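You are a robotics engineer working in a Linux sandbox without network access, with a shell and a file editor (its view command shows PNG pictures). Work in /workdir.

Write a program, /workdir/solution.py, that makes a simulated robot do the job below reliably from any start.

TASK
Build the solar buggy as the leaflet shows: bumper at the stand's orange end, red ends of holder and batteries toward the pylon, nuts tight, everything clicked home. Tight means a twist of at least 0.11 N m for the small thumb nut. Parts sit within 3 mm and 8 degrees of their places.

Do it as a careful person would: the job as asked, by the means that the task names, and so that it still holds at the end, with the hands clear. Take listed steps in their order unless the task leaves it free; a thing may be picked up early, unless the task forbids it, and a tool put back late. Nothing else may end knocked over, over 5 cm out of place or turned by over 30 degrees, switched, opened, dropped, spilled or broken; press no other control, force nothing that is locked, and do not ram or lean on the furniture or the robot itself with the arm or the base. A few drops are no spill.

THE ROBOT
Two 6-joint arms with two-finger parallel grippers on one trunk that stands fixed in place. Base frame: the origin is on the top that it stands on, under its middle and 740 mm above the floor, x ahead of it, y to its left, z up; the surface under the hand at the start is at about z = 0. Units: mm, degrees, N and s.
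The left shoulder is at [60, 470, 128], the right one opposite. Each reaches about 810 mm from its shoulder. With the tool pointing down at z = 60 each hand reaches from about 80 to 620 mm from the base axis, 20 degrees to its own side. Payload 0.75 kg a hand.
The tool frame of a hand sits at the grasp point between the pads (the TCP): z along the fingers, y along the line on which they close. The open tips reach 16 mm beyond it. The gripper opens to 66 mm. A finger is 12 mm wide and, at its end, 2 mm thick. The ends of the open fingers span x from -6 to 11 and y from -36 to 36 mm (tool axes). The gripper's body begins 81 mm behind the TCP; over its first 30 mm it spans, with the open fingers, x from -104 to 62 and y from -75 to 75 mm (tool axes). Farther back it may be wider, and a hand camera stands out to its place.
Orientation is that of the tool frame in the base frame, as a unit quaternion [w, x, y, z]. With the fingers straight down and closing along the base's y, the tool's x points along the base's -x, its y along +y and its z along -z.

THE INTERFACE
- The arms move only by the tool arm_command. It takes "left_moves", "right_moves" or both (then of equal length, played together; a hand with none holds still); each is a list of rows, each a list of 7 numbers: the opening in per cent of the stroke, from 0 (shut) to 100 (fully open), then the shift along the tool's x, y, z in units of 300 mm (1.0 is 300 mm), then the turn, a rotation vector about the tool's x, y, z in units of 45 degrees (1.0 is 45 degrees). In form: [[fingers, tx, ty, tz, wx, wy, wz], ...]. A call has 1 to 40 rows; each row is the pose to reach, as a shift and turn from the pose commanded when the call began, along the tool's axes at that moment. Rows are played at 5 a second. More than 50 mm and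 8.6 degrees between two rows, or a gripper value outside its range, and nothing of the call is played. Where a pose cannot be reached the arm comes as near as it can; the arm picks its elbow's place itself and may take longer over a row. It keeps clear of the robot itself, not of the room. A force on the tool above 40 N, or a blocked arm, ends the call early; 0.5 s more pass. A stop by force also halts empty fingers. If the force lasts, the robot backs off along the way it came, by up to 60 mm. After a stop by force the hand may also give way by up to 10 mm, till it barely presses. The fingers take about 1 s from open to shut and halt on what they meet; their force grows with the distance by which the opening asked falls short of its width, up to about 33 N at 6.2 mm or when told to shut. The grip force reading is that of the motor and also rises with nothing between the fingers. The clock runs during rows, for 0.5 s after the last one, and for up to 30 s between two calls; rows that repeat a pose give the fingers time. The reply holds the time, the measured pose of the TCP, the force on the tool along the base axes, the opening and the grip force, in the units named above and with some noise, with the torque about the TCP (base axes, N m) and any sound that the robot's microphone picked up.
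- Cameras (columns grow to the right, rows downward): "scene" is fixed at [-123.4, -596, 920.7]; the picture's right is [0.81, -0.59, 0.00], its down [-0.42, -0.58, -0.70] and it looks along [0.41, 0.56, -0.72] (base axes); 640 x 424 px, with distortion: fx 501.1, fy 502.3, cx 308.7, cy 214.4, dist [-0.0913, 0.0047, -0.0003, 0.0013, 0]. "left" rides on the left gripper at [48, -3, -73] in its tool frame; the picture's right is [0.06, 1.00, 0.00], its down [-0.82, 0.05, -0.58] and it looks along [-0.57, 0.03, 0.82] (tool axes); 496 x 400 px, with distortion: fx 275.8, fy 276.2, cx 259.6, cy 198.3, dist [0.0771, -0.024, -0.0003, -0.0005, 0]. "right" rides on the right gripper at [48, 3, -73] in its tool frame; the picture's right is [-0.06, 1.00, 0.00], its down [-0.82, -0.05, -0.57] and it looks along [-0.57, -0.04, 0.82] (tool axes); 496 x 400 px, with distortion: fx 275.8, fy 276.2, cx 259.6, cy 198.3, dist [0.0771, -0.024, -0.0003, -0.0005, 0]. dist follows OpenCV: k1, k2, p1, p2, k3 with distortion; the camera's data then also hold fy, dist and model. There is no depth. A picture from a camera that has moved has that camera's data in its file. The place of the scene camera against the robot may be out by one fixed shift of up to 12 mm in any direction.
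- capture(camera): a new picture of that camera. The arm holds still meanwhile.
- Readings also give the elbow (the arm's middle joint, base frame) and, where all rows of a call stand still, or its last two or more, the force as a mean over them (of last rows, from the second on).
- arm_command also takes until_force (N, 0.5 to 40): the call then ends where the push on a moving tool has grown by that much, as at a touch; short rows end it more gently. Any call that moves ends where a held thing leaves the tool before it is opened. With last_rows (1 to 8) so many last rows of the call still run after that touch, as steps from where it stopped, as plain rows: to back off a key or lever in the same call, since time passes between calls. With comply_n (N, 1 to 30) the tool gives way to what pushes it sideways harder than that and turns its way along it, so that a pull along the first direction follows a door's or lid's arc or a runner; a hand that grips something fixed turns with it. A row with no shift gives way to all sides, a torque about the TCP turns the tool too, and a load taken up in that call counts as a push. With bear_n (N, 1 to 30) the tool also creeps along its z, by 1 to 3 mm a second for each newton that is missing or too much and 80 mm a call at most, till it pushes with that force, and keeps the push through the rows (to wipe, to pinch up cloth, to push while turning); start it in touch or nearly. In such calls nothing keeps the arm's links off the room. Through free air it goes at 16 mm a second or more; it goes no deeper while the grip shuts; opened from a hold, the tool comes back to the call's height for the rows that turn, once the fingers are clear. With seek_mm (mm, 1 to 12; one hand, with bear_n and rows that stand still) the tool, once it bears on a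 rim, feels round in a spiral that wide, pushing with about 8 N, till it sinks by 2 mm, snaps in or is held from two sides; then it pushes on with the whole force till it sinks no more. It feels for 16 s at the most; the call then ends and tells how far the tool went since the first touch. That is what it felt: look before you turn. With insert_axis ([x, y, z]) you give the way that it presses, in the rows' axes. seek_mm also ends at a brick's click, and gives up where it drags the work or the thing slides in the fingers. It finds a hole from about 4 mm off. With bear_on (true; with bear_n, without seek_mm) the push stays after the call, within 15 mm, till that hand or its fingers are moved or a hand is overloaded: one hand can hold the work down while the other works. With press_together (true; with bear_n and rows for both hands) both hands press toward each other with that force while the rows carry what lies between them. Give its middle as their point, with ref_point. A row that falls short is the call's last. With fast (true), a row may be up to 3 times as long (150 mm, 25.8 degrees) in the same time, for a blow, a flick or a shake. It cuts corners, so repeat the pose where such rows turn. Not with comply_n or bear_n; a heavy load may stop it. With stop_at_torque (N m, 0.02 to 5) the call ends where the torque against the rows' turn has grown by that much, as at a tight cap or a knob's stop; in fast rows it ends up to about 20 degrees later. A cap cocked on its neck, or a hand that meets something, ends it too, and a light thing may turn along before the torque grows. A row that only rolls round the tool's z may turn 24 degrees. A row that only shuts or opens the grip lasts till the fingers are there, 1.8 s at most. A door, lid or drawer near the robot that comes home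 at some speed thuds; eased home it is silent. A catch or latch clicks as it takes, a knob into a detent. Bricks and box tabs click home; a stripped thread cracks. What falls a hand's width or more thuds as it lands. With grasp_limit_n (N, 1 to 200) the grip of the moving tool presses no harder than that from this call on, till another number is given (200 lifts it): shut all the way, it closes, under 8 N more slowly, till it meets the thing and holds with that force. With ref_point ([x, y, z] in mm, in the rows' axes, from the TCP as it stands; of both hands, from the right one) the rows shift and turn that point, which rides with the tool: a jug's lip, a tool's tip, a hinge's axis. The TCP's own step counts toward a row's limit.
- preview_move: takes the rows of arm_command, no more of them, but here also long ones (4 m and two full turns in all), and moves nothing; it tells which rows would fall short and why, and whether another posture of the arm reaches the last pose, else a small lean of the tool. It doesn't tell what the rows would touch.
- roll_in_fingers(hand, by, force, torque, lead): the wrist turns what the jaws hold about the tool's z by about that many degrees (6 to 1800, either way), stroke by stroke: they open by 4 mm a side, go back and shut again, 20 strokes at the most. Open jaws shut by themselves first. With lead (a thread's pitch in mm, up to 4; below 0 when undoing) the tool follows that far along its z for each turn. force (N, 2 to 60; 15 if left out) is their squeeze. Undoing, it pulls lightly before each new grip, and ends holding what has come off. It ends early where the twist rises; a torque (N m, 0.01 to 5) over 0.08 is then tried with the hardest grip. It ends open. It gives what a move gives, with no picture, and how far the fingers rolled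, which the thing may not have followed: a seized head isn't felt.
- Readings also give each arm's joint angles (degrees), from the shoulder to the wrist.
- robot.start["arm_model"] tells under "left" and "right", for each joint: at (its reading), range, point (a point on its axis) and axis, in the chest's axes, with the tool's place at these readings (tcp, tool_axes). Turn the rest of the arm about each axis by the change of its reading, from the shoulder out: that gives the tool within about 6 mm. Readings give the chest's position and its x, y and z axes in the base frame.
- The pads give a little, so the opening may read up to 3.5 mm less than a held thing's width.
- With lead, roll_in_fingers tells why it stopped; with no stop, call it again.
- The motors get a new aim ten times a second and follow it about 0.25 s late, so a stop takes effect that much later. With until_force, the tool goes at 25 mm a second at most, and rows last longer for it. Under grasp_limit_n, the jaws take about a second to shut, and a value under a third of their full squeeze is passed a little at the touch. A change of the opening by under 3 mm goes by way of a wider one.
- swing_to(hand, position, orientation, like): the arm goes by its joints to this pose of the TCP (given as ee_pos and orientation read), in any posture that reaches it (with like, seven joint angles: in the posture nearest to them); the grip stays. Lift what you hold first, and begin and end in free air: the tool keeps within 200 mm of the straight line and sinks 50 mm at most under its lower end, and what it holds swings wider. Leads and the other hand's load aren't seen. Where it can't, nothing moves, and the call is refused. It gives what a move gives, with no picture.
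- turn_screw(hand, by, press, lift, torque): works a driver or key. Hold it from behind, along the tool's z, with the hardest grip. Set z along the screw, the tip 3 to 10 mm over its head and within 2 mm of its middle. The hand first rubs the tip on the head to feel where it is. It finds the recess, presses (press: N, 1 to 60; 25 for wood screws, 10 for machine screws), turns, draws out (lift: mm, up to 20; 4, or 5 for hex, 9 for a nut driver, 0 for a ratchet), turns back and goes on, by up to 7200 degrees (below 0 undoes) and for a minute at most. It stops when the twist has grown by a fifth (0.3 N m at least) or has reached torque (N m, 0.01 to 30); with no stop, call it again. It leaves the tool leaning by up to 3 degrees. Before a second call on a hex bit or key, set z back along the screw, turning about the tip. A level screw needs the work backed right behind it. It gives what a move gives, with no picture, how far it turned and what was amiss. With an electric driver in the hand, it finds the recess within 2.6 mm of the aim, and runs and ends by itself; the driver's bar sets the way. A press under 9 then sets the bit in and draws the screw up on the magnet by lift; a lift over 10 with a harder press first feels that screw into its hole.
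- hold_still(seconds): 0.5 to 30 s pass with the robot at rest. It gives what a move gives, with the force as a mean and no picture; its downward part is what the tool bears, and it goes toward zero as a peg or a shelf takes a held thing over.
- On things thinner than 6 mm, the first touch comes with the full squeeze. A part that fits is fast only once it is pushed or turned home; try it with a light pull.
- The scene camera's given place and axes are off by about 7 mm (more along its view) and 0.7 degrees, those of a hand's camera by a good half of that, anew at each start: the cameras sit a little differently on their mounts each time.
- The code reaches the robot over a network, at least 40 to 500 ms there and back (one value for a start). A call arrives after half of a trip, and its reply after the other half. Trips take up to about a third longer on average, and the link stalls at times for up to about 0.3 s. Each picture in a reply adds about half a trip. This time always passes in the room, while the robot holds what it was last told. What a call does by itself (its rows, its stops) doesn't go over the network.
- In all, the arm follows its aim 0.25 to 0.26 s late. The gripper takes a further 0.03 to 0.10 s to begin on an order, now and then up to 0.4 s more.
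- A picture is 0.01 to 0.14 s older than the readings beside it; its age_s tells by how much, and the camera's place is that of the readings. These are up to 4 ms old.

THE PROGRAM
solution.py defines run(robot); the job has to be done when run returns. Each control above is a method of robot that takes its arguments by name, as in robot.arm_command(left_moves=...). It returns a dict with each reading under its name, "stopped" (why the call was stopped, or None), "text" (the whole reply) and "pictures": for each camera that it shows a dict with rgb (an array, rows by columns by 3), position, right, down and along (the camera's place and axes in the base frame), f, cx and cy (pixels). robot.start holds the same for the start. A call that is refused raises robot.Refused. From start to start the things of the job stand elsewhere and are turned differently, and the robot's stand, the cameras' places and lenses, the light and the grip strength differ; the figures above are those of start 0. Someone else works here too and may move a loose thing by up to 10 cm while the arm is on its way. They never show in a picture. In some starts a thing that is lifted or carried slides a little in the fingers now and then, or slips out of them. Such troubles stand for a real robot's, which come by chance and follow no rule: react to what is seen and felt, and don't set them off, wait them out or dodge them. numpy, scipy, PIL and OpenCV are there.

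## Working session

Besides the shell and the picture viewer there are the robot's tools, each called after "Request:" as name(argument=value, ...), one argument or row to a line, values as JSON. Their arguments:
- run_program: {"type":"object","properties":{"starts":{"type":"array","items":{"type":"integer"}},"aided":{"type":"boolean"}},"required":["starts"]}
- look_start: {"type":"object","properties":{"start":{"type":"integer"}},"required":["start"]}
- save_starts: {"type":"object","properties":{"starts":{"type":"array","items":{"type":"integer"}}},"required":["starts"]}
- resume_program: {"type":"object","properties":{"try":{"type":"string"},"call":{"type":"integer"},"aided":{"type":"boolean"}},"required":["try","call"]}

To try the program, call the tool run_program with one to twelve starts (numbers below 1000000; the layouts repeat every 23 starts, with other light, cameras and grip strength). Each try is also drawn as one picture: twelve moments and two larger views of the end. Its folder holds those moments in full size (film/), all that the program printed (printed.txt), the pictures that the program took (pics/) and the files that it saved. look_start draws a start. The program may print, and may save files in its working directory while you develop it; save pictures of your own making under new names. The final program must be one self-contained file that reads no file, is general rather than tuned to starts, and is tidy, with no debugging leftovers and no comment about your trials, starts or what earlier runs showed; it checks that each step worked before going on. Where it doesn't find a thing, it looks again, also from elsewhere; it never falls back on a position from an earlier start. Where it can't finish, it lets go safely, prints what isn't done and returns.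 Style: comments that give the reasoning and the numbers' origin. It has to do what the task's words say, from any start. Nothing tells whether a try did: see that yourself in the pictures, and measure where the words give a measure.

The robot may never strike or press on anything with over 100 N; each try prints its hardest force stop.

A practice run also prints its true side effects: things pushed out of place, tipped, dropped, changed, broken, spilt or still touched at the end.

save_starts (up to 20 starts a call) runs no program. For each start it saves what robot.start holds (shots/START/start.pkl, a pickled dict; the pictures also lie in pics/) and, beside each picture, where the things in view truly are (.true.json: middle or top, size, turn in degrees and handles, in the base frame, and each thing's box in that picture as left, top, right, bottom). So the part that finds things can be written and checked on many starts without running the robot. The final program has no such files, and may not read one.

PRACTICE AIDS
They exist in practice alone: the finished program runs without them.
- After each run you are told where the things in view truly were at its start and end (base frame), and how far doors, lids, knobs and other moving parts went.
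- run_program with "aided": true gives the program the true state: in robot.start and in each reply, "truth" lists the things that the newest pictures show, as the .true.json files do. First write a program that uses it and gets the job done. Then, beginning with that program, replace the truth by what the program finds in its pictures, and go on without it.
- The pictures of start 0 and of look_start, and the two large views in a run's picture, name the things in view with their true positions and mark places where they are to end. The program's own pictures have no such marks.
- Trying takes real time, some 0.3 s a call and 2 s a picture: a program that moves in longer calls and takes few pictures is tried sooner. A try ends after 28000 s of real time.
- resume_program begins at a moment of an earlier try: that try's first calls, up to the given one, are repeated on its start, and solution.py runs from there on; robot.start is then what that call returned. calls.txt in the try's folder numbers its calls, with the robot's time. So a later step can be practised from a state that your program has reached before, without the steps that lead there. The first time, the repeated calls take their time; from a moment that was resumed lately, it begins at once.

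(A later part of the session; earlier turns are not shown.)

```bash
cd /workdir; cat src/d_vision.py
```

```text
# -------------------------------------------------------------------- vision
# A thing is located by laying the edges of its solid on the edges in a hand
# camera's picture. All results are relative to that camera, so they don't
# suffer from the arm's own errors.


# Ranges of hue (degrees), vividness and brightness that the paints took in many lights.
COLOUR_RANGES = {
    "teal": ((190, 230), (0.25, 2), (20, 220)), "wood": ((55, 85), (0.13, 0.45), (90, 300)),
    "blue": ((238, 268), (0.33, 2), (25, 220)), "cell": ((236, 268), (0.16, 0.55), (25, 110)),
    "green": ((125, 180), (0.14, 2), (25, 230)), "orange": ((40, 62), (0.42, 2), (35, 240)),
    "pink": ((-8, 26), (0.17, 0.5), (40, 240)), "red": ((20, 39), (0.38, 2), (25, 200)),
    "slate": ((222, 272), (0.055, 0.17), (45, 175)), "yellow": ((64, 92), (0.45, 2), (35, 230)),
    "purple": ((280, 325), (0.25, 2), (15, 190)), "black": ((0, 360), (0, 0.14), (0, 78)),
    "shaded black": ((0, 360), (0, 0.14), (0, 38)), "white": ((0, 360), (0, 0.09), (0, 400)), "table": ((0, 360), (0, 0.04), (62, 400)),
}


def finger_corners(gap, side):
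    return np.array([(x, side * (gap / 2 + y), z) for z, x0, x1, thick in FINGER
                     for x in (x0, x1) for y in (0, thick)])


class View:
    """One picture, white balanced, with the fingers masked out."""

    def __init__(self, picture, gains, tool_in_camera, gap):
        self.focal = np.array([picture["f"], picture.get("fy", picture["f"])])
        self.centre = np.array([picture["cx"], picture["cy"]])
        self.lens = np.array(picture.get("dist", [0] * 5), float)
        rgb = picture["rgb"].astype(np.float32) * np.float32(gains)
        self.free = np.ones(rgb.shape[:2], np.uint8)
        for side in (-1, 1) if gap is not None else ():
            corners = self.pixels(apply(tool_in_camera, finger_corners(gap, side)))
            cv2.fillConvexPoly(self.free, cv2.convexHull(corners.round().astype(np.int32)), 0)
        self.free = cv2.erode(self.free, np.ones((7, 7), np.uint8), borderValue=0)
        features = rgb @ TO_FEATURES.T
        few = features[::4, ::4][self.free[::4, ::4] > 0]
        grey = np.hypot(few[:, 1], few[:, 2]) < 0.1 * few[:, 0]
        level = np.percentile(few[grey, 0] if grey.sum() > 100 else few[:, 0], 75)
        self.features = features * np.float32(PAINTS["table"][0] / level)
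        self._slopes, self._masks = {}, {}

    def matches(self, paint):
        """Mask of the pixels that could show this paint."""
        if paint not in self._masks:
            light, a, b = cv2.split(cv2.GaussianBlur(self.features, (0, 0), 1.5 if paint == "table" else 0.7))
            hue, vividness = np.degrees(np.arctan2(b, a)), np.hypot(a, b) / (light + 12)
            (hue_from, hue_to), (dull, vivid), (dark, bright) = COLOUR_RANGES[paint]
            if paint == "white":  # it differs from the grey table only by being brighter than its surroundings
                dark = 1.13 * cv2.medianBlur(np.clip(light, 0, 255).astype(np.uint8), 61)
            self._masks[paint] = (((hue - hue_from) % 360 <= hue_to - hue_from) & (vividness >= dull) & (vividness <= vivid)
                                  & (light >= dark) & (light <= bright) & (self.free > 0))
        return self._masks[paint]

    def pixels(self, points):
        flat = points[..., :2] / np.maximum(points[..., 2:], 1.0)
        x, y = flat[..., 0], flat[..., 1]
        k1, k2, p1, p2, _ = self.lens
        r2 = np.minimum(x * x + y * y, 2.0)
        bent = flat * (1 + k1 * r2 + k2 * r2 * r2)[..., None]
        bent += np.stack([2 * p1 * x * y + p2 * (r2 + 2 * x * x), p1 * (r2 + 2 * y * y) + 2 * p2 * x * y], -1)
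        return bent * self.focal + self.centre

    def rays(self, pixels):
        flat = (np.reshape(pixels, (-1, 1, 2)) - self.centre) / self.focal
        flat = cv2.undistortPoints(flat.astype(float), np.eye(3), self.lens)[:, 0]
        return unit(np.c_[flat, np.ones(len(flat))])

    @staticmethod
    def read(image, pixels):
        grid = np.float32(pixels).reshape(len(pixels), -1, 2)
        return cv2.remap(image, grid, None, cv2.INTER_LINEAR).reshape(pixels.shape[:-1] + image.shape[2:])

    @staticmethod
    def lies_on(mask, pixels):
        u, v = (np.clip(pixels[..., k] + 0.5, 0, mask.shape[1 - k] - 1).astype(int) for k in (0, 1))
        return mask[v, u] > 0

    def is_free(self, pixels):
        return self.lies_on(self.free, pixels)

    def slopes(self, blur):
        """Gradients of the features to the right and downward, per pixel."""
        if blur not in self._slopes:
            smooth = cv2.GaussianBlur(self.features, (0, 0), blur)
            self._slopes[blur] = [cv2.Scharr(smooth, -1, *d, scale=1 / 32) * self.free[..., None]
                                  for d in ((1, 0), (0, 1))]
        return self._slopes[blur]

    def level_edges(self):
        """Ridges along the edges that run across the picture, whatever their colour and contrast."""
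        slope = np.linalg.norm(self.slopes(0.6)[1], axis=2)
        slope /= slope + 4
        return slope - cv2.blur(slope, (1, 7))


def cast(scene, rays):
    """First hits of the camera's rays on a list of (solid, pose in the camera)."""
    depth = np.full(len(rays), np.inf)
    paint, normal, owner = np.zeros(len(rays), int), np.zeros((len(rays), 3)), np.full(len(rays), -1)
    for k, (solid, t) in enumerate(scene):
        middle = apply(t, solid.middle)
        near = np.flatnonzero((rays @ middle) ** 2 >= middle @ middle - solid.radius ** 2)
        if len(near):
            d, p, n = solid.cast(inverse(t)[:3, 3], rays[near] @ t[:3, :3])
            closer = d < depth[near]
            near = near[closer]
            depth[near], paint[near], normal[near], owner[near] = d[closer], p[closer], n[closer] @ t[:3, :3].T, k
    return depth, paint, normal, owner


class Outline:
    """Short runs of edge that should show in a picture, and the step in colour across each."""

    def __init__(self, view, points, tangents, contrast, t):
        self.view, self.points, self.tangents, self.contrast = view, points, tangents, contrast
        self.place(t)

    def place(self, t):
        seen = apply(t, self.points)
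        self.pixels = self.view.pixels(seen)
        along = self.view.pixels(seen + 0.1 * self.tangents @ t[:3, :3].T) - self.pixels
        self.normals = unit(along[..., ::-1] * [-1, 1])

    @classmethod
    def of(cls, view, solid, t, others=(), spacing=3.0):
        eye = inverse(t)[:3, 3]
        distance = max(np.linalg.norm(solid.middle - eye) - 0.3 * solid.radius, 60)
        step = 2 ** (round(2 * math.log2(spacing * distance / view.focal[0])) / 2)
        points, tangents = (v.reshape(-1, 3, 3) for v in solid.edges(eye, step))
        out = cls(view, points, tangents, np.zeros((len(points), 3)), t)
        sight = unit(points[:, 1] - eye)
        out.keep(view.is_free(out.pixels).all(1) & (apply(t, points[:, 1])[:, 2] > 20)
                 & (np.abs((sight * tangents[:, 1]).sum(1)) < 0.97))
        if not len(out.points):
            return out
        # Two rays just beside each run tell whether it is hidden and what lies on its sides.
        sides = out.pixels[:, 1, None] + out.normals[:, 1, None] * np.array([[-0.6], [0.6]])
        rays = view.rays(sides)
        depth, paint, normal, owner = (v.reshape(len(sides), 2, -1) for v in cast([(solid, t), *others], rays))
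        own = np.linalg.norm(out.points[:, 1] - eye, axis=1)
        behind = (depth[..., 0] - own[:, None]) / (own[:, None] / view.focal[0])
        slack = 1.2 + 1.5 / np.maximum(np.abs((rays.reshape(normal.shape) * normal).sum(2)), 0.1)
        visible = (behind > -slack).all(1) & ((behind < slack) & (owner[..., 0] == 0)).any(1)
        # The purple propeller is smooth: the creases between its pieces aren't real.
        creased = ((normal[:, 0] * normal[:, 1]).sum(1) < 0.8) & (paint[:, 0, 0] != PAINT_INDEX["purple"])
        differs = (paint[:, 0, 0] != paint[:, 1, 0]) | creased
        out.contrast = PAINT_FEATURES[paint[:, 1, 0]] - PAINT_FEATURES[paint[:, 0, 0]]
        out.keep(visible & (differs | (behind > slack + 4).any(1)))
        return out

    def keep(self, chosen):
        for name in ("points", "tangents", "contrast", "pixels", "normals"):
            setattr(self, name, getattr(self, name)[chosen])

    def response(self, offsets, blur):
        """How well the picture's gradient answers each run when moved by (run, offset, 2) pixels."""
        where = self.pixels[:, :, None] + offsets[:, None]
        slope = sum((self.view.read(image, where) * np.float32(self.normals[:, :, None, k, None])).mean(1)
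                    for k, image in enumerate(self.view.slopes(blur)))
        colour = np.linalg.norm(self.contrast[:, 1:], axis=1)[:, None]
        hue_step = (slope[..., 1:] * self.contrast[:, None, 1:]).sum(2) / np.maximum(colour, 1)
        # Shading can turn round all but the large steps in brightness.
        light = np.where(np.abs(self.contrast[:, :1]) > 75, slope[..., 0] * np.sign(self.contrast[:, :1]),
                         np.abs(slope[..., 0]))
        coloured = hue_step + np.minimum(0.5 * np.abs(slope[..., 0]), np.maximum(hue_step, 0))
        return np.maximum(np.where(colour > 25, coloured, light), 0)

    def weights(self):
        """Edges between different paints show in any light; creases may not."""
        return np.where(np.abs(self.contrast).max(1) > 25, 1.0, 0.45)

    def best_shift(self, reach):
        """The shift of the whole outline, in pixels, that lays it on most edges; and its score."""
        grid = np.linspace(-1, 1, 2 * max(1, math.ceil(reach / 1.7)) + 1) * reach
        offsets = np.stack(np.meshgrid(grid, grid), -1).reshape(-1, 2)
        offsets = offsets[np.linalg.norm(offsets, axis=1) <= 1.1 * reach]
        answer = self.response(np.broadcast_to(offsets, (len(self.points),) + offsets.shape), 1.2)
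        score = self.weights() @ (answer / (answer + 3)) / self.weights().sum()
        score -= 0.02 * (offsets ** 2).sum(1) / reach ** 2
        return offsets[score.argmax()], score.max()

    def candidates(self, reach):
        """Edges found along each run's normal: offsets in pixels and strengths from 0 to 1."""
        steps = np.arange(-reach, reach + 0.1, 0.5)
        answer = self.response(self.normals[:, 1, None] * steps[:, None], 0.6)
        before, middle, after = answer[:, :-2], answer[:, 1:-1], answer[:, 2:]
        peak = (middle > before) & (middle >= after)
        offsets = steps[1:-1] + 0.25 * (before - after) / np.minimum(before - 2 * middle + after, -1e-6) * peak
        strength = middle ** 2 / (middle ** 2 + 6) * (middle / (answer.max(1, keepdims=True) + 1e-6)) ** 0.5
        return offsets, strength * peak

    def jacobian(self, t):
        """Pixels along each run's normal per twist of the thing."""
        point = self.points[:, 1]
        seen = apply(t, point)
        scaled = self.normals[:, 1] * self.view.focal / seen[:, 2:]
        push = np.c_[scaled, -(scaled * seen[:, :2]).sum(1) / seen[:, 2]] @ t[:3, :3]
        return np.c_[push, np.cross(point, push)]


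class Fit:
    """A pose in the camera, what the picture alone knows of it, and how well it fits (0 to 1)."""

    def __init__(self, t, information=np.zeros((6, 6)), quality=0.0, runs=0):
        self.pose, self.information, self.quality, self.runs = t, information, quality, runs
        self.likeness = quality


def align(outline, t, prior, covariance, widths):
    """Weighted least squares onto the nearest edges, with a capture width that shrinks."""
    stiffness = np.linalg.inv(covariance)
    outline.place(t)
    offsets, strength = outline.candidates(2 * widths[0] + 1)
    start = outline.pixels[:, 1], outline.normals[:, 1]
    for width in widths:
        miss = offsets - ((outline.pixels[:, 1] - start[0]) * start[1]).sum(1)[:, None]
        near = strength * np.exp(-0.5 * (miss / width) ** 2)
        total = near.sum(1)
        weight = outline.weights() * total / (total + 0.25)
        # Errors along one edge go together, so many runs count for less than their number.
        weight /= 0.5 ** 2 * max(1.0, weight.sum() / 40)
        rows = outline.jacobian(t)
        # Edges are seen about 0.12 mm out of place, so a thing's size tells its distance only so well.
        outward = outline.points[:, 1] - outline.points[:, 1].mean(0)
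        swell = (rows[:, :3] * outward).sum(1) * 0.12 / (np.sqrt((outward ** 2).sum(1).mean()) + 1e-6)
        weighted = rows.T * weight - np.outer(rows.T @ (weight * swell), weight * swell) / (1 + weight @ swell ** 2)
        information, pull = weighted @ rows, weighted @ ((near * miss).sum(1) / (total + 1e-9))
        t = twisted(t, np.linalg.solve(information + stiffness, pull + stiffness @ twist_between(t, prior)))
        outline.place(t)
    quality = outline.weights() @ near.max(1) / outline.weights().sum()
    return Fit(t, information, quality, len(near))


def slid(outline, t, covariance, reach):
    """The likeliest change of pose that slides the outline onto the most edges within reach pixels."""
    wanted = outline.normals[:, 1] @ outline.best_shift(reach)[0]
    rows = outline.jacobian(t)
    weighted = rows.T * 8 / len(rows)
    return twisted(t, np.linalg.solve(weighted @ rows + np.linalg.inv(covariance), weighted @ wanted))


def fit(view, solid, guess, covariance, reach=6.0, others=(), prior=None):
    """Locates a solid whose picture lies within reach pixels of the guess."""
    t, prior = guess, guess if prior is None else prior
    if reach > 2:
        outline = Outline.of(view, solid, t, others, 3.0)
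        outline.keep(slice(None, None, 1 + len(outline.points) // 150))
        if len(outline.points) < 5:
            return Fit(guess)
        t = slid(outline, t, covariance, reach)
    for widths in ((2.5, 2.5, 2, 2, 1.5, 1.5), (1.3, 1.1, 1, 0.9, 0.9)):
        outline = Outline.of(view, solid, t, others, 3.0 if widths[0] > 2 else 2.0)
        if len(outline.points) < 5:
            return Fit(guess)
        found = align(outline, t, prior, covariance, widths)
        t = found.pose
    return found


def fit_from_afar(view, solid, guess, covariance, reach):
    """For large things with many look-alike edges: the strong ones are matched first."""
    def strong_edges(t):
        outline = Outline.of(view, solid, t)
        outline.keep(outline.weights() > 0.9)
        outline.keep(slice(None, None, 1 + len(outline.points) // 150))
        return outline
    outline = strong_edges(guess)
    if len(outline.points) < 10:
        return Fit(guess)
    t = align(outline, slid(outline, guess, covariance, reach), guess, covariance, (7, 7, 6, 5, 4, 3)).pose
    return fit(view, solid, t, covariance, 0, prior=guess)


def finger_outline(view, gap, tool_in_camera):
    """The edges of both fingers that stand against the background: outer, tip and inner."""
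    points, tangents = [], []
    for side in (-1, 1):
        for a, b, runs in (((15.6, 17.0, -19), (8.8, 2.4, 15), 10), ((7.6, 0, 16), (-0.4, 0, 16), 3),
                           ((-2.1, 0.2, 14), (-17.6, 4.5, -29), 14)):
            a, b = ((np.array(p) + [0, gap / 2, 0]) * [1, side, 1] for p in (a, b))
            points.append(a + (np.arange(3 * runs) + 0.5)[:, None] / (3 * runs) * (b - a))
            tangents.append(np.tile(unit(b - a) * side, (3 * runs, 1)))
    points, tangents = (np.concatenate(v).reshape(-1, 3, 3) for v in (points, tangents))
    return Outline(view, points, tangents, np.tile([100.0, 0, 0], (len(points), 1)), tool_in_camera)


def calibrate_camera(pictures, given_mount, gap):
    """White balance from the grey table, and the camera's true place on the hand from the fingers."""
    colours = np.concatenate([p["rgb"][:140:3, ::3].reshape(-1, 3) for p in pictures]).astype(float) + 1
    colours = colours[colours.mean(1) > np.percentile(colours.mean(1), 30)]
    gains = 1 / np.median(colours / colours.mean(1)[:, None], 0)
    # Only the fingers stay in place from picture to picture, so only they stay sharp.
    blend = dict(pictures[0], rgb=np.percentile([p["rgb"] for p in pictures], 70, axis=0))
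    view, given = View(blend, gains, None, None), inverse(given_mount)
    fits = []
    for depth in (-12, -8, -4, 0, 4, 8, 12):
        t = shift(z=depth) @ given
        outline = finger_outline(view, gap, t)
        t = shift(*outline.best_shift(30)[0] * t[2, 3] / view.focal) @ t
        for widths in ((6, 6, 5, 4, 3), (2, 1.5, 1, 1, 0.9)):
            found = align(outline, t, given, spread(6, 0.3), widths)
            t = found.pose
        fits.append(found)
    best = max(fits, key=lambda f: f.quality)
    return gains, inverse(best.pose), best.quality
```

```bash
cd /workdir; cat src/e_arm.py
```

```text
# ---------------------------------------------------------------------- arms

JOINTS = [0, 1, 3, 4, 5, 6]  # the third of the seven listed joints is rigid
DOWN = spin("y", 180)
STROKE = 66.0
STIFFNESS = np.array([2900, 3500, 5500, 1200, 4200, 1500])  # N mm a degree, from pressing on the table


class Trouble(Exception):
    """A step went wrong in a way that a fresh attempt may cure."""


class Arm:
    """Moves one arm to true poses, making up for its encoder offsets and its friction."""

    # What the cameras calibrate: six joint zeros, then twists of the foot and of the tool.
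    ERROR_SIZES = np.r_[np.array([1.2, 1.0, 1.0, 3.0, 2.0, 3.0]) * DEG,
                        0.7, 0.7, 1.5, np.array([0.3, 0.3, 0.1]) * DEG,
                        0.7, 0.7, 1.0, np.array([0.25, 0.25, 0.3]) * DEG]

    def __init__(self, robot, name):
        self.robot, self.name = robot, name
        self.side = 1 if name == "left" else -1
        start, model = robot.start, robot.start["arm_model"][name]
        chest = pose(start["chest position"], np.array(start["chest axes"]).T)
        self.zero = np.array(model["at"])[JOINTS] * DEG
        self.limits = np.array(model["range"])[JOINTS] * DEG
        self.points = apply(chest, np.array(model["point"])[JOINTS])
        self.axes = unit(np.array(model["axis"])[JOINTS] @ chest[:3, :3].T)
        self.home = chest @ pose(model["tcp"], Rotation.from_matrix(np.array(model["tool_axes"]).T).as_matrix())
        self.foot = pose(self.points[1])
        self._home_angles, (hinge, forearm, along) = self._angles(self.home)
        self._senses = np.sign((self.axes * [(0, 0, 1), hinge, hinge, forearm, hinge, along]).sum(1))
        self.errors = np.zeros(18)
        self.opening = STROKE
        self.take(start)
        given = start["pictures"][name]
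        axes = Rotation.from_matrix(np.array([given["right"], given["down"], given["along"]], float).T).as_matrix()
        self.mount, self.gains = inverse(self.chain(self.q)[0]) @ pose(given["position"], axes), np.ones(3)
        self.sounds = ""
        self.assume_at_rest()

    def chain(self, q):
        """Pose of the tool as the motors see it, and its twist per radian of each joint."""
        t, points, axes = np.eye(4), [], []
        for point, axis, angle in zip(self.points, self.axes, q - self.zero):
            points.append(apply(t, point))
            axes.append(t[:3, :3] @ axis)
            r = turn(axis * angle)
            t = t @ pose(point - r @ point, r)
        t = t @ self.home
        return t, np.vstack([(np.cross(axes, t[:3, 3] - points) @ t[:3, :3]).T, (axes @ t[:3, :3]).T])

    def _invert(self, target, q):
        for _ in range(40):
            t, rows = self.chain(q)
            step = np.linalg.lstsq(rows, twist_between(t, target), rcond=None)[0]
            q = q + step * min(1.0, 0.5 / (np.abs(step).max() + 1e-12))
            if np.abs(step).max() < 1e-4:
                return q
        return None

    def _foot_error(self):
        return twisted(self.foot, self.errors[6:12]) @ inverse(self.foot)

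    def tool(self, q=None):
        """The true pose of the tool."""
        q = self.q if q is None else q
        return twisted(self._foot_error() @ self.chain(q + self.errors[:6])[0], self.errors[12:])

    def error_rows(self, q):
        """Twist of the tool per calibration number."""
        t, rows = self.chain(q + self.errors[:6])
        return np.hstack([rows, carry_twist(inverse(self.foot) @ t), np.eye(6)])

    def _angles(self, tools):
        """Joint angles in closed form (elbow up, wrist unflipped), each in its own sense and from its own zero."""
        wrist = tools[..., :3, :3] @ apply(inverse(self.home), self.points[4]) + tools[..., :3, 3] - self.points[1]
        upper, fore = np.linalg.norm(self.points[2] - self.points[1]), np.linalg.norm(self.points[4] - self.points[2])
        swing, span = np.arctan2(wrist[..., 1], wrist[..., 0]), np.linalg.norm(wrist, axis=-1)
        bend = np.arccos(np.clip((span ** 2 - upper ** 2 - fore ** 2) / (2 * upper * fore), -1, 1))
        rise = np.arcsin(wrist[..., 2] / span) + np.arctan2(fore * np.sin(bend), upper + fore * np.cos(bend))
        hinge = np.stack([-np.sin(swing), np.cos(swing), 0 * swing], -1)
        forearm = np.stack([np.cos(swing) * np.cos(rise - bend), np.sin(swing) * np.cos(rise - bend), np.sin(rise - bend)], -1)
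        under, y, z = np.cross(hinge, forearm), tools[..., :3, 1], tools[..., :3, 2]
        twist = np.arctan2((z * hinge).sum(-1), (z * under).sum(-1))
        pivot = np.cos(twist)[..., None] * hinge - np.sin(twist)[..., None] * under
        roll = np.arctan2((np.cross(pivot, y) * z).sum(-1), (pivot * y).sum(-1))
        angles = np.stack([swing, -rise, bend, twist, np.arccos(np.clip((z * forearm).sum(-1), -1, 1)), roll], -1)
        return angles, (hinge, forearm, z)

    def roughly(self, targets):
        """Joint readings for one pose or many, good to about a degree."""
        angles = self._angles(inverse(self._foot_error()) @ targets)[0]
        q = self.zero + self._senses * (angles - self._home_angles) - self.errors[:6]
        return (q + math.pi) % (2 * math.pi) - math.pi

    def solve(self, target, near=None):
        """Joint readings that truly give this pose, or None."""
        wanted = inverse(self._foot_error()) @ target @ inverse(twisted(np.eye(4), self.errors[12:]))
        q = self._invert(wanted, (self.roughly(target) if near is None else near) + self.errors[:6])
        return None if q is None else q - self.errors[:6]

    def margin(self, q):
        """Degrees to the nearest joint limit. A nearly straight elbow or wrist counts as one."""
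        if q is None:
            return -1.0
        low = np.maximum(self.limits[:, 0], np.array([-180, -180, 14, -140, 10, -180]) * DEG)
        high = np.minimum(self.limits[:, 1], np.array([180, 180, 150, 140, 180, 180]) * DEG)
        return np.minimum(q - low, high - q).min(-1) / DEG - 4

    def take(self, reply):
        """Keeps the readings. Joint angles come in steps of 0.1 degree; the pose reading refines them."""
        w, x, y, z = reply[self.name + "_orientation"]
        read = pose(reply[self.name + "_ee_pos"], Rotation.from_quat([x, y, z, w]).as_matrix())
        rough = np.array(reply[self.name + "_joint angles"])[JOINTS] * DEG
        t, rows = self.chain(rough)
        weighted = rows.T @ np.linalg.inv(spread(0.1, 0.06))
        self.q = rough + np.linalg.solve(weighted @ rows + np.eye(6) / (0.03 * DEG) ** 2,
                                         weighted @ twist_between(t, read))
        self.gap = reply[self.name + "_finger_gap"]
        self.force = np.array(reply[self.name + "_force"])

    def lead(self, q, sliding):
        """How far each joint's command runs ahead of it while it slides forward (+1) or back (-1).

        Measured on the free arm: the shoulder's friction and sag grow with the reach."""
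        reach = np.linalg.norm((self.chain(q)[0][:3, 3] - self.points[1])[:2]) / 500
        friction = np.array([0.11, 0.1 + 0.8 * reach, 0.3, 0.12, 0.08, 0.17])
        return (np.array([0, -1.1 * reach, -0.4, 0, 0, 0]) + friction * sliding) * DEG

    def assume_at_rest(self):
        """After the robot has moved the command by itself, it is taken to balance the arm."""
        self.sliding = np.zeros(6)
        self.aim = self.q + self.lead(self.q, self.sliding)

    def send(self, targets, **options):
        """One call. The targets are poses relative to the commanded pose at its start."""
        rows = [[100 * self.opening / STROKE, *t[:3, 3] / 300, *rotvec(t) / (45 * DEG)] for t in targets]
        reply = self.robot.arm_command(**{self.name + "_moves": [[float(v) for v in row] for row in rows]}, **options)
        self.take(reply)
        self.sounds += str(reply.get("heard") or "")
        if reply["stopped"]:  # a stop sets the command to the measured pose
            self.sliding, self.aim = np.zeros(6), self.q.copy()
        return reply

    def play(self, path, rest=2, touching=False, **options):
        """Runs through joint positions, one a row, taking up each joint's friction where it turns round."""
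        path, last = list(path) + [path[-1]] * rest, self.q
        while True:
            base, targets = inverse(self.chain(self.aim)[0]), [np.eye(4)]
            while path and len(targets) <= 36:
                q = path.pop(0)
                turned = np.abs(q - last) > 0.1 * DEG
                self.sliding, last = np.where(turned, np.sign(q - last), self.sliding), np.where(turned, q, last)
                self.aim = q + self.lead(q, self.sliding)
                step = twist_between(targets[-1], base @ self.chain(self.aim)[0])
                # A row may span 50 mm and 8.6 degrees.
                parts = 1 + int(max(np.linalg.norm(step[:3]) / 48, np.linalg.norm(step[3:]) / (8.4 * DEG)))
                targets += [twisted(targets[-1], step * (k + 1) / parts) for k in range(parts)]
            reply = self.send(targets[1:41], **options)
            if reply["stopped"]:
                raise Trouble(reply["stopped"])
            if not path:
                if not touching:
                    self.aim = self.q + np.clip(self.aim - self.q, self.lead(self.q, -1.5), self.lead(self.q, 1.5))
                return

    def glide(self, q, **options):
        """To a joint position, easing in and out so that the soft joints don't overshoot."""
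        marks = [self.chain(self.q + (q - self.q) * k / 4)[0] for k in range(5)]
        steps = np.array([twist_between(a, b) for a, b in zip(marks, marks[1:])])
        length = max(np.linalg.norm(steps[:, :3], axis=1).sum() / 40, np.linalg.norm(steps[:, 3:], axis=1).sum() / (7.5 * DEG))
        self.play([self.q + (q - self.q) * share for share in eased(length)], **options)

    def straight(self, start, target, speed):
        """Joint positions along a straight way to a true pose, up to speed mm apart."""
        here = self.tool(start)
        whole = twist_between(here, target)
        path = [start]
        for share in eased(max(np.linalg.norm(whole[:3]) / speed, np.linalg.norm(whole[3:]) / (6 * DEG))):
            path.append(self.solve(twisted(here, whole * share), path[-1]))
            if path[-1] is None or self.margin(path[-1]) < min(-3.0, self.margin(start) - 0.5):
                raise Trouble("a straight move leaves the %s arm's reach" % self.name)
        return path[1:]

    def line(self, target, speed=20.0, **options):
        self.play(self.straight(self.q, target, speed), **options)

    def settle(self, target, way=(0, 0, -1), within=0.4, tries=6):
        """Comes to rest at the target, heading along way.

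        The joints stick and slip, so small corrections miss. Each one is therefore made with a
        run-up that has all joints sliding in the same sense every time."""
        goal = self.solve(target, self.q)
        back = self.solve(shift(*-8 * np.array(way)) @ target, self.q)
        if goal is None or back is None:
            raise Trouble("a pose is beyond the %s arm's reach" % self.name)
        sense = np.where(np.abs(goal - back) > 0.15 * DEG, np.sign(goal - back), 1)
        run_up = sense * np.maximum(np.abs(goal - back), np.array([0.4, 0.4, 0.6, 0.5, 0.6, 0.6]) * DEG)
        for attempt in range(tries):
            start = [self.q + (goal - run_up - self.q) * share for share in (0.5, 1, 1)]
            self.play(start + [goal - run_up * share for share in (0.75, 0.5, 0.3, 0.15, 0.05, 0)])
            expected = self.q + self.lead(self.q, sense)
            self.aim += (expected - self.aim) * (1.0, 0.7, 0.5)[min(attempt, 2)]
            off = self.tool()[:3, 3] - target[:3, 3]
            along = off @ way
            if np.linalg.norm(off - along * np.array(way)) < within * (1 + 0.15 * attempt) and abs(along) < 1.5:
                return

    def push(self, force):
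        """Presses on what the tool touches with this force (base frame), by bending each joint by its share.

        A command that merely lies deeper would push sideways too, by up to half as much."""
        t, rows = self.chain(self.q)
        bend = rows[:3].T @ (force @ t[:3, :3]) / STIFFNESS * DEG
        self.play([self.q + bend * share for share in (0.4, 0.55, 0.7, 0.85, 1)], rest=3, touching=True)

    def seek(self, force, way, reach):
        """Feels so many mm around for a hole while it pushes along way (base frame)."""
        self.send([np.eye(4)] * 12, bear_n=force, seek_mm=reach, insert_axis=[float(v) for v in way @ self.tool()[:3, :3]])
        self.assume_at_rest()

    def roll(self, angle, rate, **options):
        """Turns the last joint alone to an angle, by up to rate degrees a row. Tells whether it was stopped."""
        by = (angle - self.aim[5] / DEG) * self._senses[5]
        rows = math.ceil(abs(by) / rate + 1e-6)
        self.aim[5] = angle * DEG
        return bool(self.send([spin("z", by * (k + 1) / rows) for k in range(rows)], **options)["stopped"])

    def grip(self, opening, **options):
        self.opening = float(np.clip(opening, 0, STROKE))
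        return self.send([np.eye(4)] * 3, **options)


def eased(length):
    """Shares of a way that is so many full rows long, with slower rows at both ends."""
    count = math.ceil(length + 2)
    speeds = np.minimum(np.minimum(np.arange(1, count + 1) / 2, np.arange(count, 0, -1) / 3), 1)
    return np.cumsum(speeds) / speeds.sum()
```

```bash
cd /workdir; cat src/f_world.py
```

```text
# --------------------------------------------------------------------- world
# Where things lie and how the arms are out of true is worked out together, from
# all pictures that show things at rest.

FLAT = [0, 1, 5]  # the parts of a twist that are free on the table: x, y and heading
SHOT_SPREAD = spread(1.0, 0.3)  # what is left of an arm's error once it is calibrated


class Thing:
    """Something of a kind at a pose in the base frame; rest is how it lies on the table."""

    def __init__(self, kind, t, rest=None):
        self.kind, self.solid, self.pose, self.rest = kind, kind.solid, t, rest or kind.rests[0]

    def centre(self):
        return apply(self.pose, self.solid.middle)


def level_spread(t, mm, degrees, height=1.5, lean=0.5):
    """Covariance of the twist of a thing at t that is free mainly along the table."""
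    turned = carry_twist(pose(axes=t[:3, :3]))
    return turned @ spread([mm, mm, height], [lean, lean, degrees]) @ turned.T


class Shot:
    """A hand camera's picture, with the joint angles that it was taken at."""

    def __init__(self, arm, q, gap, picture):
        self.arm, self.q, self.gap = arm, q, gap
        self.view = View(picture, arm.gains, inverse(arm.mount), gap)
        self.twist = np.zeros(6)
        self.sightings = []

    def tool(self):
        return twisted(self.arm.tool(self.q), self.twist)

    def camera(self):
        return self.tool() @ self.arm.mount

    def project(self, points):
        """Pixels of points in the base frame, and which of them are in view."""
        seen = apply(inverse(self.camera()), points)
        pixels = self.view.pixels(seen)
        return pixels, self.view.is_free(pixels) & (np.abs(seen[..., :2]).max(-1) < 1.1 * seen[..., 2])

    def share_in_view(self, thing):
        corners = apply(thing.pose, (thing.solid.corners + 0.2 * thing.solid.middle) / 1.2)
        return self.project(corners)[1].mean()

    def scene(self, things, near=None):
        """The things as seen from this camera; with near, only those in line with that one."""
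        to_camera = inverse(self.camera())

        def overlaps(a, b):
            to_a, to_b = apply(to_camera, a.centre()), apply(to_camera, b.centre())
            sizes = a.solid.radius / np.linalg.norm(to_a) + b.solid.radius / np.linalg.norm(to_b)
            return a is not b and angle_between(to_a, to_b) * DEG < 1.2 * sizes
        return [(thing.solid, to_camera @ thing.pose) for thing in things if near is None or overlaps(thing, near)]

    def covered(self, things, margin=2):
        """Mask of the pixels that these things take up."""
        mask = np.zeros_like(self.view.free)
        for solid, t in self.scene(things):
            for corners in apply(t, solid.corners).reshape(-1, 8, 3):
                if corners[:, 2].min() > 10:
                    cv2.fillConvexPoly(mask, cv2.convexHull(self.view.pixels(corners).round().astype(np.int32)), 1)
        return cv2.dilate(mask, np.ones((2 * margin + 1,) * 2, np.uint8)) > 0

    def on_plane(self, pixels, z):
        """Where the pixels' rays meet the level plane at z, and the area there that each covers."""
        camera, rays = self.camera(), self.view.rays(pixels)
        down = np.maximum(-(rays @ camera[2, :3]), 0.05)
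        reach = (camera[2, 3] - z) / down
        return apply(camera, rays * reach[:, None]), (reach / self.view.focal[0]) ** 2 * rays[:, 2] ** 3 / down

    def window(self, solid, t, margin=3, most=900):
        """An even sample of the free pixels around a solid."""
        corners = self.view.pixels(apply(t, solid.corners))
        low = np.maximum(corners.min(0) - margin, 0).astype(int)
        high = np.minimum(corners.max(0) + margin, self.view.free.shape[::-1]).astype(int)
        step = max(1, math.ceil(math.sqrt(np.prod(np.maximum(high - low, 0)) / most)))
        v, u = (k.ravel() for k in np.mgrid[low[1]:max(high[1], low[1]):step, low[0]:max(high[0], low[0]):step])
        free = self.view.free[v, u] > 0
        return u[free], v[free]

    def colour_match(self, kind, t, others=()):
        """How well the kind's paints at t (in the camera) cover the pixels of their colours, 0 to 1."""
        u, v = self.window(kind.solid, t, 4)
        if not len(u):
            return 0.0
        _, paint, _, owner = cast([(kind.solid, t), *others], self.view.rays(np.c_[u, v]))
        both = either = 0
        for name in kind.colours:
            drawn, seen = (owner == 0) & (paint == PAINT_INDEX[name]), self.view.matches(name)[v, u] & (owner <= 0)
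            both, either = both + (drawn & seen).sum(), either + (drawn | seen).sum()
        return both / (either + 1)

    def sight(self, thing, others, mm=3.0, degrees=3.0):
        """Fits a thing that lies within some mm and degrees of its pose."""
        t, scene = inverse(self.camera()) @ thing.pose, self.scene(others, thing)
        reach = min(1.5 + 2 * mm * self.view.focal[0] / np.linalg.norm(apply(t, thing.solid.middle)), 16)
        found = fit(self.view, thing.solid, t, level_spread(thing.pose, mm, degrees), reach, scene)
        found.likeness = found.quality * self.colour_match(thing.kind, found.pose, scene) ** 0.5
        return found


@functools.lru_cache(None)
def key_face(kind, rest):
    """Middle and area of the key paint as seen from straight above."""
    corners, step = apply(rest.pose, kind.solid.corners), max(0.5, kind.solid.radius / 40)
    x, y = np.meshgrid(*(np.arange(corners[:, k].min() + step / 2, corners[:, k].max(), step) for k in (0, 1)))
    eye = np.array([0, 0, 5000.0])
    rays = unit(np.c_[x.ravel(), y.ravel(), 0 * x.ravel()] - eye)
    depth, paint, _ = kind.solid.cast(apply(inverse(rest.pose), eye), rays @ rest.pose[:3, :3])
    keyed = np.isfinite(depth) & (paint == PAINT_INDEX[rest.key])
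    return (eye + rays[keyed] * depth[keyed, None]).mean(0), keyed.sum() * step ** 2


def on_the_table(point):
    """The part of the table that the arms can reach."""
    return 30 < point[0] < 740 and abs(point[1]) < 620


def guesses(shot, kind, rest, mask, within=on_the_table):
    """For each patch in a mask of the key paint: (overlap, thing) for poses that would cover it, best first."""
    joined = cv2.morphologyEx(mask.astype(np.uint8), cv2.MORPH_CLOSE, np.ones((3, 3), np.uint8))
    count, labels, stats, _ = cv2.connectedComponentsWithStats(joined)
    middle, area = key_face(kind, rest)
    to_camera = inverse(shot.camera())
    for label in range(1, count):
        if stats[label, 4] < 8:
            continue
        v, u = np.nonzero(labels == label)
        thinning = 1 + len(u) // 500
        points, cover = shot.on_plane(np.c_[u, v][::thinning], middle[2])
        centre = cover @ points / cover.sum()
        if not 0.3 < cover.sum() * thinning / area < 3 + 60 * middle[2] / area or not within(centre):
            continue
        if kind.solid.radius > 55:
            x, y = np.linalg.eigh(np.cov(points[:, :2].T, aweights=cover))[1][:, 1]
            yaws = math.degrees(math.atan2(y, x)) + np.arange(0, rest.symmetry, 90 if kind is AXLE else 180)
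        else:
            yaws = np.arange(0, rest.symmetry or 1, 18)
        found = []
        for yaw in yaws:
            t = on_table(*centre[:2], yaw) @ shift(-middle[0], -middle[1]) @ rest.pose
            overlap = 0
            for _ in range(4 if kind.solid.radius > 100 else 2):
                u, v = shot.window(kind.solid, to_camera @ t, 6, 500)
                if not len(u):
                    break
                depth, paint, _, _ = cast([(kind.solid, to_camera @ t)], shot.view.rays(np.c_[u, v]))
                drawn = np.isfinite(depth) & (paint == PAINT_INDEX[rest.key])
                if not drawn.any():
                    break
                overlap = (drawn & mask[v, u]).sum() / (drawn | (labels[v, u] == label)).sum()
                there, cover = shot.on_plane(np.c_[u, v][drawn], centre[2])
                t = shift(*centre - cover @ there / cover.sum()) @ t
            found.append((overlap * (0.5 + shot.colour_match(kind, to_camera @ t)) / 1.5, Thing(kind, t, rest)))
        yield sorted(found, key=lambda pair: -pair[0])


def laid_down(thing, t):
    """The thing at the pose on the table that is nearest to t."""
    level = t @ inverse(thing.rest.pose)
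    return Thing(thing.kind, on_table(level[0, 3], level[1, 3], heading(level)) @ thing.rest.pose, thing.rest)


def adjust(arms, shots, rounds=4):
    """Least squares over the arms' errors, the sighted things' places and each picture's own small error."""
    shots = [shot for shot in shots if shot.sightings]
    things = list(dict.fromkeys(thing for shot in shots for thing, _ in shot.sightings))
    first_thing = 18 * len(arms)
    size = first_thing + 3 * len(things)
    for round_number in range(rounds):
        stiffness = np.r_[np.tile(Arm.ERROR_SIZES ** -2.0, len(arms)), np.tile([1e-4, 1e-4, 1.0], len(things))]
        normal, pull = np.diag(stiffness), np.zeros(size)
        pull[:first_thing] = -stiffness[:first_thing] * np.concatenate([arm.errors for arm in arms])
        eliminated = []
        for shot in shots:
            tool, arm_rows = shot.tool(), shot.arm.error_rows(shot.q)
            own = np.linalg.inv(SHOT_SPREAD)
            own_pull, mixed = -own @ shot.twist, np.zeros((6, size))
            for thing, found in shot.sightings:
                expected = inverse(tool @ shot.arm.mount) @ thing.pose
                seen = thing.kind.nearest_twin(found.pose, expected)
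                change = carry_twist(inverse(found.pose) @ seen)
                weight = np.linalg.inv(change @ np.linalg.inv(found.information + 1e-6 * np.eye(6)) @ change.T + spread(0.15, 0.1))
                miss = twist_between(expected, seen)
                if round_number:
                    weight /= 1 + miss @ weight @ miss / 12
                by_tool, rows = -carry_twist(inverse(tool) @ thing.pose), np.zeros((6, size))
                rows[:, 18 * arms.index(shot.arm):][:, :18] = by_tool @ arm_rows
                rows[:, first_thing + 3 * things.index(thing):][:, :3] = carry_twist(thing.rest.pose)[:, FLAT]
                normal += rows.T @ weight @ rows
                pull += rows.T @ weight @ miss
                own += by_tool.T @ weight @ by_tool
                own_pull += by_tool.T @ weight @ miss
                mixed += by_tool.T @ weight @ rows
            eliminated.append(np.linalg.solve(own, np.c_[own_pull, mixed]))
            pull -= mixed.T @ eliminated[-1][:, 0]
            normal -= mixed.T @ eliminated[-1][:, 1:]
        step = np.linalg.solve(normal, pull)
        for k, arm in enumerate(arms):
            arm.errors = arm.errors + step[18 * k:][:18]
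        for k, thing in enumerate(things):
            x, y, yaw = step[first_thing + 3 * k:][:3]
            thing.pose = thing.pose @ inverse(thing.rest.pose) @ on_table(x, y, yaw / DEG) @ thing.rest.pose
        for shot, solved in zip(shots, eliminated):
            shot.twist = shot.twist + solved[:, 0] - solved[:, 1:] @ step


def find_landmark(shots, kind):
    """Finds the stand or the chassis while the arms' errors are still unknown; notes the sightings."""
    sightings = []
    for shot in shots:
        for options in guesses(shot, kind, kind.rests[0], shot.view.matches(kind.rests[0].key)):
            if options[0][0] > 0.45:
                found = max((fit_from_afar(shot.view, kind.solid, inverse(shot.camera()) @ thing.pose, spread(10, 3), 12)
                             for _, thing in options), key=lambda f: f.quality)
                if found.quality > 0.55:
                    sightings.append((shot, found))
    if not sightings:
        return None
    shot, best = max(sightings, key=lambda pair: pair[1].quality ** 3 * pair[1].runs)
    thing = laid_down(Thing(kind, np.eye(4)), shot.camera() @ best.pose)
    for shot, found in sightings:
        off = twist_between(thing.pose, shot.camera() @ found.pose)
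        if np.linalg.norm(off[:3]) < 90 and abs(off[5]) < 25 * DEG:
            shot.sightings.append((thing, found))
    return thing


def clear_views(shots, thing, others, most):
    """The pictures that show the thing best: near, whole and not hidden behind the others."""
    ranked = []
    for shot in shots:
        share = shot.share_in_view(thing)
        if share > 0.3:
            middle = apply(inverse(shot.camera()), thing.centre())
            distance = np.linalg.norm(middle)
            hidden = cast(shot.scene(others, thing), unit(middle)[None])[0][0] < distance - thing.solid.radius
            if distance < 600 and not hidden:
                ranked.append((share ** 2 / distance, shot))
    return [shot for _, shot in sorted(ranked, key=lambda pair: -pair[0])[:most]]


def find(shots, kind, known, rests, within=on_the_table):
    """Candidates for a part among what the known things don't explain: (likeness, thing), best first."""
    seeds = []
    for shot in shots:
        ignored = shot.covered(known)
        for rest in rests:
            # A black part in a shadow stands out only by being darker still.
            for paint in (rest.key, "shaded black") if rest.key == "black" else (rest.key,):
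                for options in guesses(shot, kind, rest, shot.view.matches(paint) & ~ignored, within):
                    seeds += [(overlap * shot.share_in_view(thing), shot, thing) for overlap, thing in options[:3] if overlap > 0.2]
    candidates, tried = [], []
    for _, shot, thing in sorted(seeds, key=lambda seed: -seed[0]):
        def close(other, mm, degrees):
            off = twist_between(thing.pose, kind.nearest_twin(other.pose, thing.pose))
            return np.linalg.norm(off[:3]) < mm and np.linalg.norm(off[3:]) < degrees * DEG
        if sum(close(other, 15, 360) for other in tried) >= 6 or len(tried) >= 30 or any(
                close(other, 8, 25) and likeness > 0.6 for likeness, other in candidates):
            continue
        tried.append(thing)
        found = shot.sight(thing, known, 3, 12)
        if found.likeness > 0.3:
            thing = laid_down(thing, shot.camera() @ found.pose)
            views = [other for other in clear_views(shots, thing, known, 5) if other is not shot][:4]
            likenesses = [found.likeness] + [other.sight(thing, known, 4, 4).likeness for other in views]
            # Shadows or fingers may spoil a view or two.
            candidates.append((np.mean(sorted(likenesses)[-3:]) * (1 - 0.15 / len(likenesses)), thing))
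    distinct = []
    for likeness, thing in sorted(candidates, key=lambda pair: -pair[0]):
        if all(np.linalg.norm(other.centre() - thing.centre()) > min(kind.solid.high - kind.solid.low) for _, other in distinct):
            distinct.append((likeness, thing))
    return distinct


def resight(shots, things, others, mm):
    """Notes the things' sightings afresh in the pictures that show them best."""
    for thing in things:
        for shot in shots:
            shot.sightings = [pair for pair in shot.sightings if pair[0] is not thing]
        large = thing.solid.radius > 100
        for shot in clear_views(shots, thing, others, 16 if large else 7):
            found = shot.sight(thing, others, mm, 1 if large else 3)
            if found.quality > 0.5 and found.runs >= (60 if large else 10):
                shot.sightings.append((thing, found))


# ----------------------------------------------------------------- obstacles

GRID = 3.0
GRID_X, GRID_Y = np.meshgrid(np.arange(30, 800, GRID), np.arange(-700, 760, GRID), indexing="ij")


def votes(shots, masks, points):
    """In how many pictures each point falls on the mask."""
    count = np.zeros(len(points))
    for shot, mask in zip(shots, masks):
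        pixels, in_view = shot.project(points)
        count += in_view & View.lies_on(mask, pixels)
    return count


def find_leaflets(shots):
    """A leaflet stands where the table looks warm, like paper; its sheet leans back from the front edge."""
    floor = np.stack([GRID_X, GRID_Y, 0 * GRID_X], -1)
    warmth, total = 0 * GRID_X, 0 * GRID_X + 1e-9
    for shot in shots:
        pixels, in_view = shot.project(floor)
        light, a, b = shot.view.read(cv2.GaussianBlur(shot.view.features, (0, 0), 1.0), pixels).transpose(2, 0, 1)
        weight = (in_view & (light > 60) & (np.hypot(a, b) < 0.14 * light)) / ((floor - shot.camera()[:3, 3]) ** 2).sum(-1)
        warmth, total = warmth + weight * (0.34 * a + 0.94 * b) / (light + 12), total + weight
    # Paper's warmth is about 0.04 and the table's 0.
    foot = cv2.morphologyEx(np.uint8(warmth > 0.022 * total), cv2.MORPH_OPEN, np.ones((3, 3)))
    _, labels, stats, _ = cv2.connectedComponentsWithStats(cv2.morphologyEx(foot, cv2.MORPH_CLOSE, np.ones((3, 3))))
    leaflets = []
    for label in np.flatnonzero(stats[1:, 4] * GRID ** 2 > 12000) + 1:
        cells = np.c_[GRID_X[labels == label], GRID_Y[labels == label]]
        # The front edge is the line facing the robot with most cells right behind it and fewest before it.
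        options = []
        for yaw in np.arange(-8, 8.1, 0.5):
            depth = cells @ spin("z", yaw)[:2, 0]
            options += [(((depth >= front) & (depth < front + 15)).sum() - 2 * ((depth < front) & (depth > front - 15)).sum(), yaw, front)
                        for front in depth.min() + np.arange(0, 90, 1.5)]
        _, yaw, front = max(options)
        depth, side = (cells @ spin("z", yaw)[:2, :2]).T
        ends = np.percentile(side[(depth > front) & (depth < front + 60)], [0.5, 99.5])
        if front > 400:
            leaflets.append(Thing(leaflet(ends[1] - ends[0] + 6), spin("z", yaw) @ shift(front - 1.5, ends.mean())))
    return leaflets


def clutter(shots, known):
    """Heights of whatever else stands on the table: all that no picture shows to be bare table or air."""
    covers = [shot.covered(known, 3) for shot in shots]
    bare = [cv2.erode(shot.view.matches("table").astype(np.uint8), np.ones((3, 3))) for shot in shots]
    solid = [~(shot.view.matches("table") | cover) for shot, cover in zip(shots, covers)]
    heights, cells = np.zeros(GRID_X.size), np.arange(GRID_X.size)
    for z in range(2, 90, 6):
        points = np.c_[GRID_X.ravel()[cells], GRID_Y.ravel()[cells], 0 * cells + z]
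        cells = cells[(votes(shots, bare, points) == 0) & (votes(shots, solid, points) >= 2)]
        heights[cells] = z + 4
    heights = heights.reshape(GRID_X.shape).astype(np.float32)
    # Shadows at the foot of known things aren't clutter.
    cells = np.c_[GRID_X[heights > 0], GRID_Y[heights > 0], 0 * GRID_X[heights > 0] + 3]
    nearest = np.min([thing.solid.distance(apply(inverse(thing.pose), cells)) for thing in known], 0)
    heights[heights > 0] *= nearest > 6
    return cv2.morphologyEx(heights, cv2.MORPH_OPEN, np.ones((2, 2)))
```

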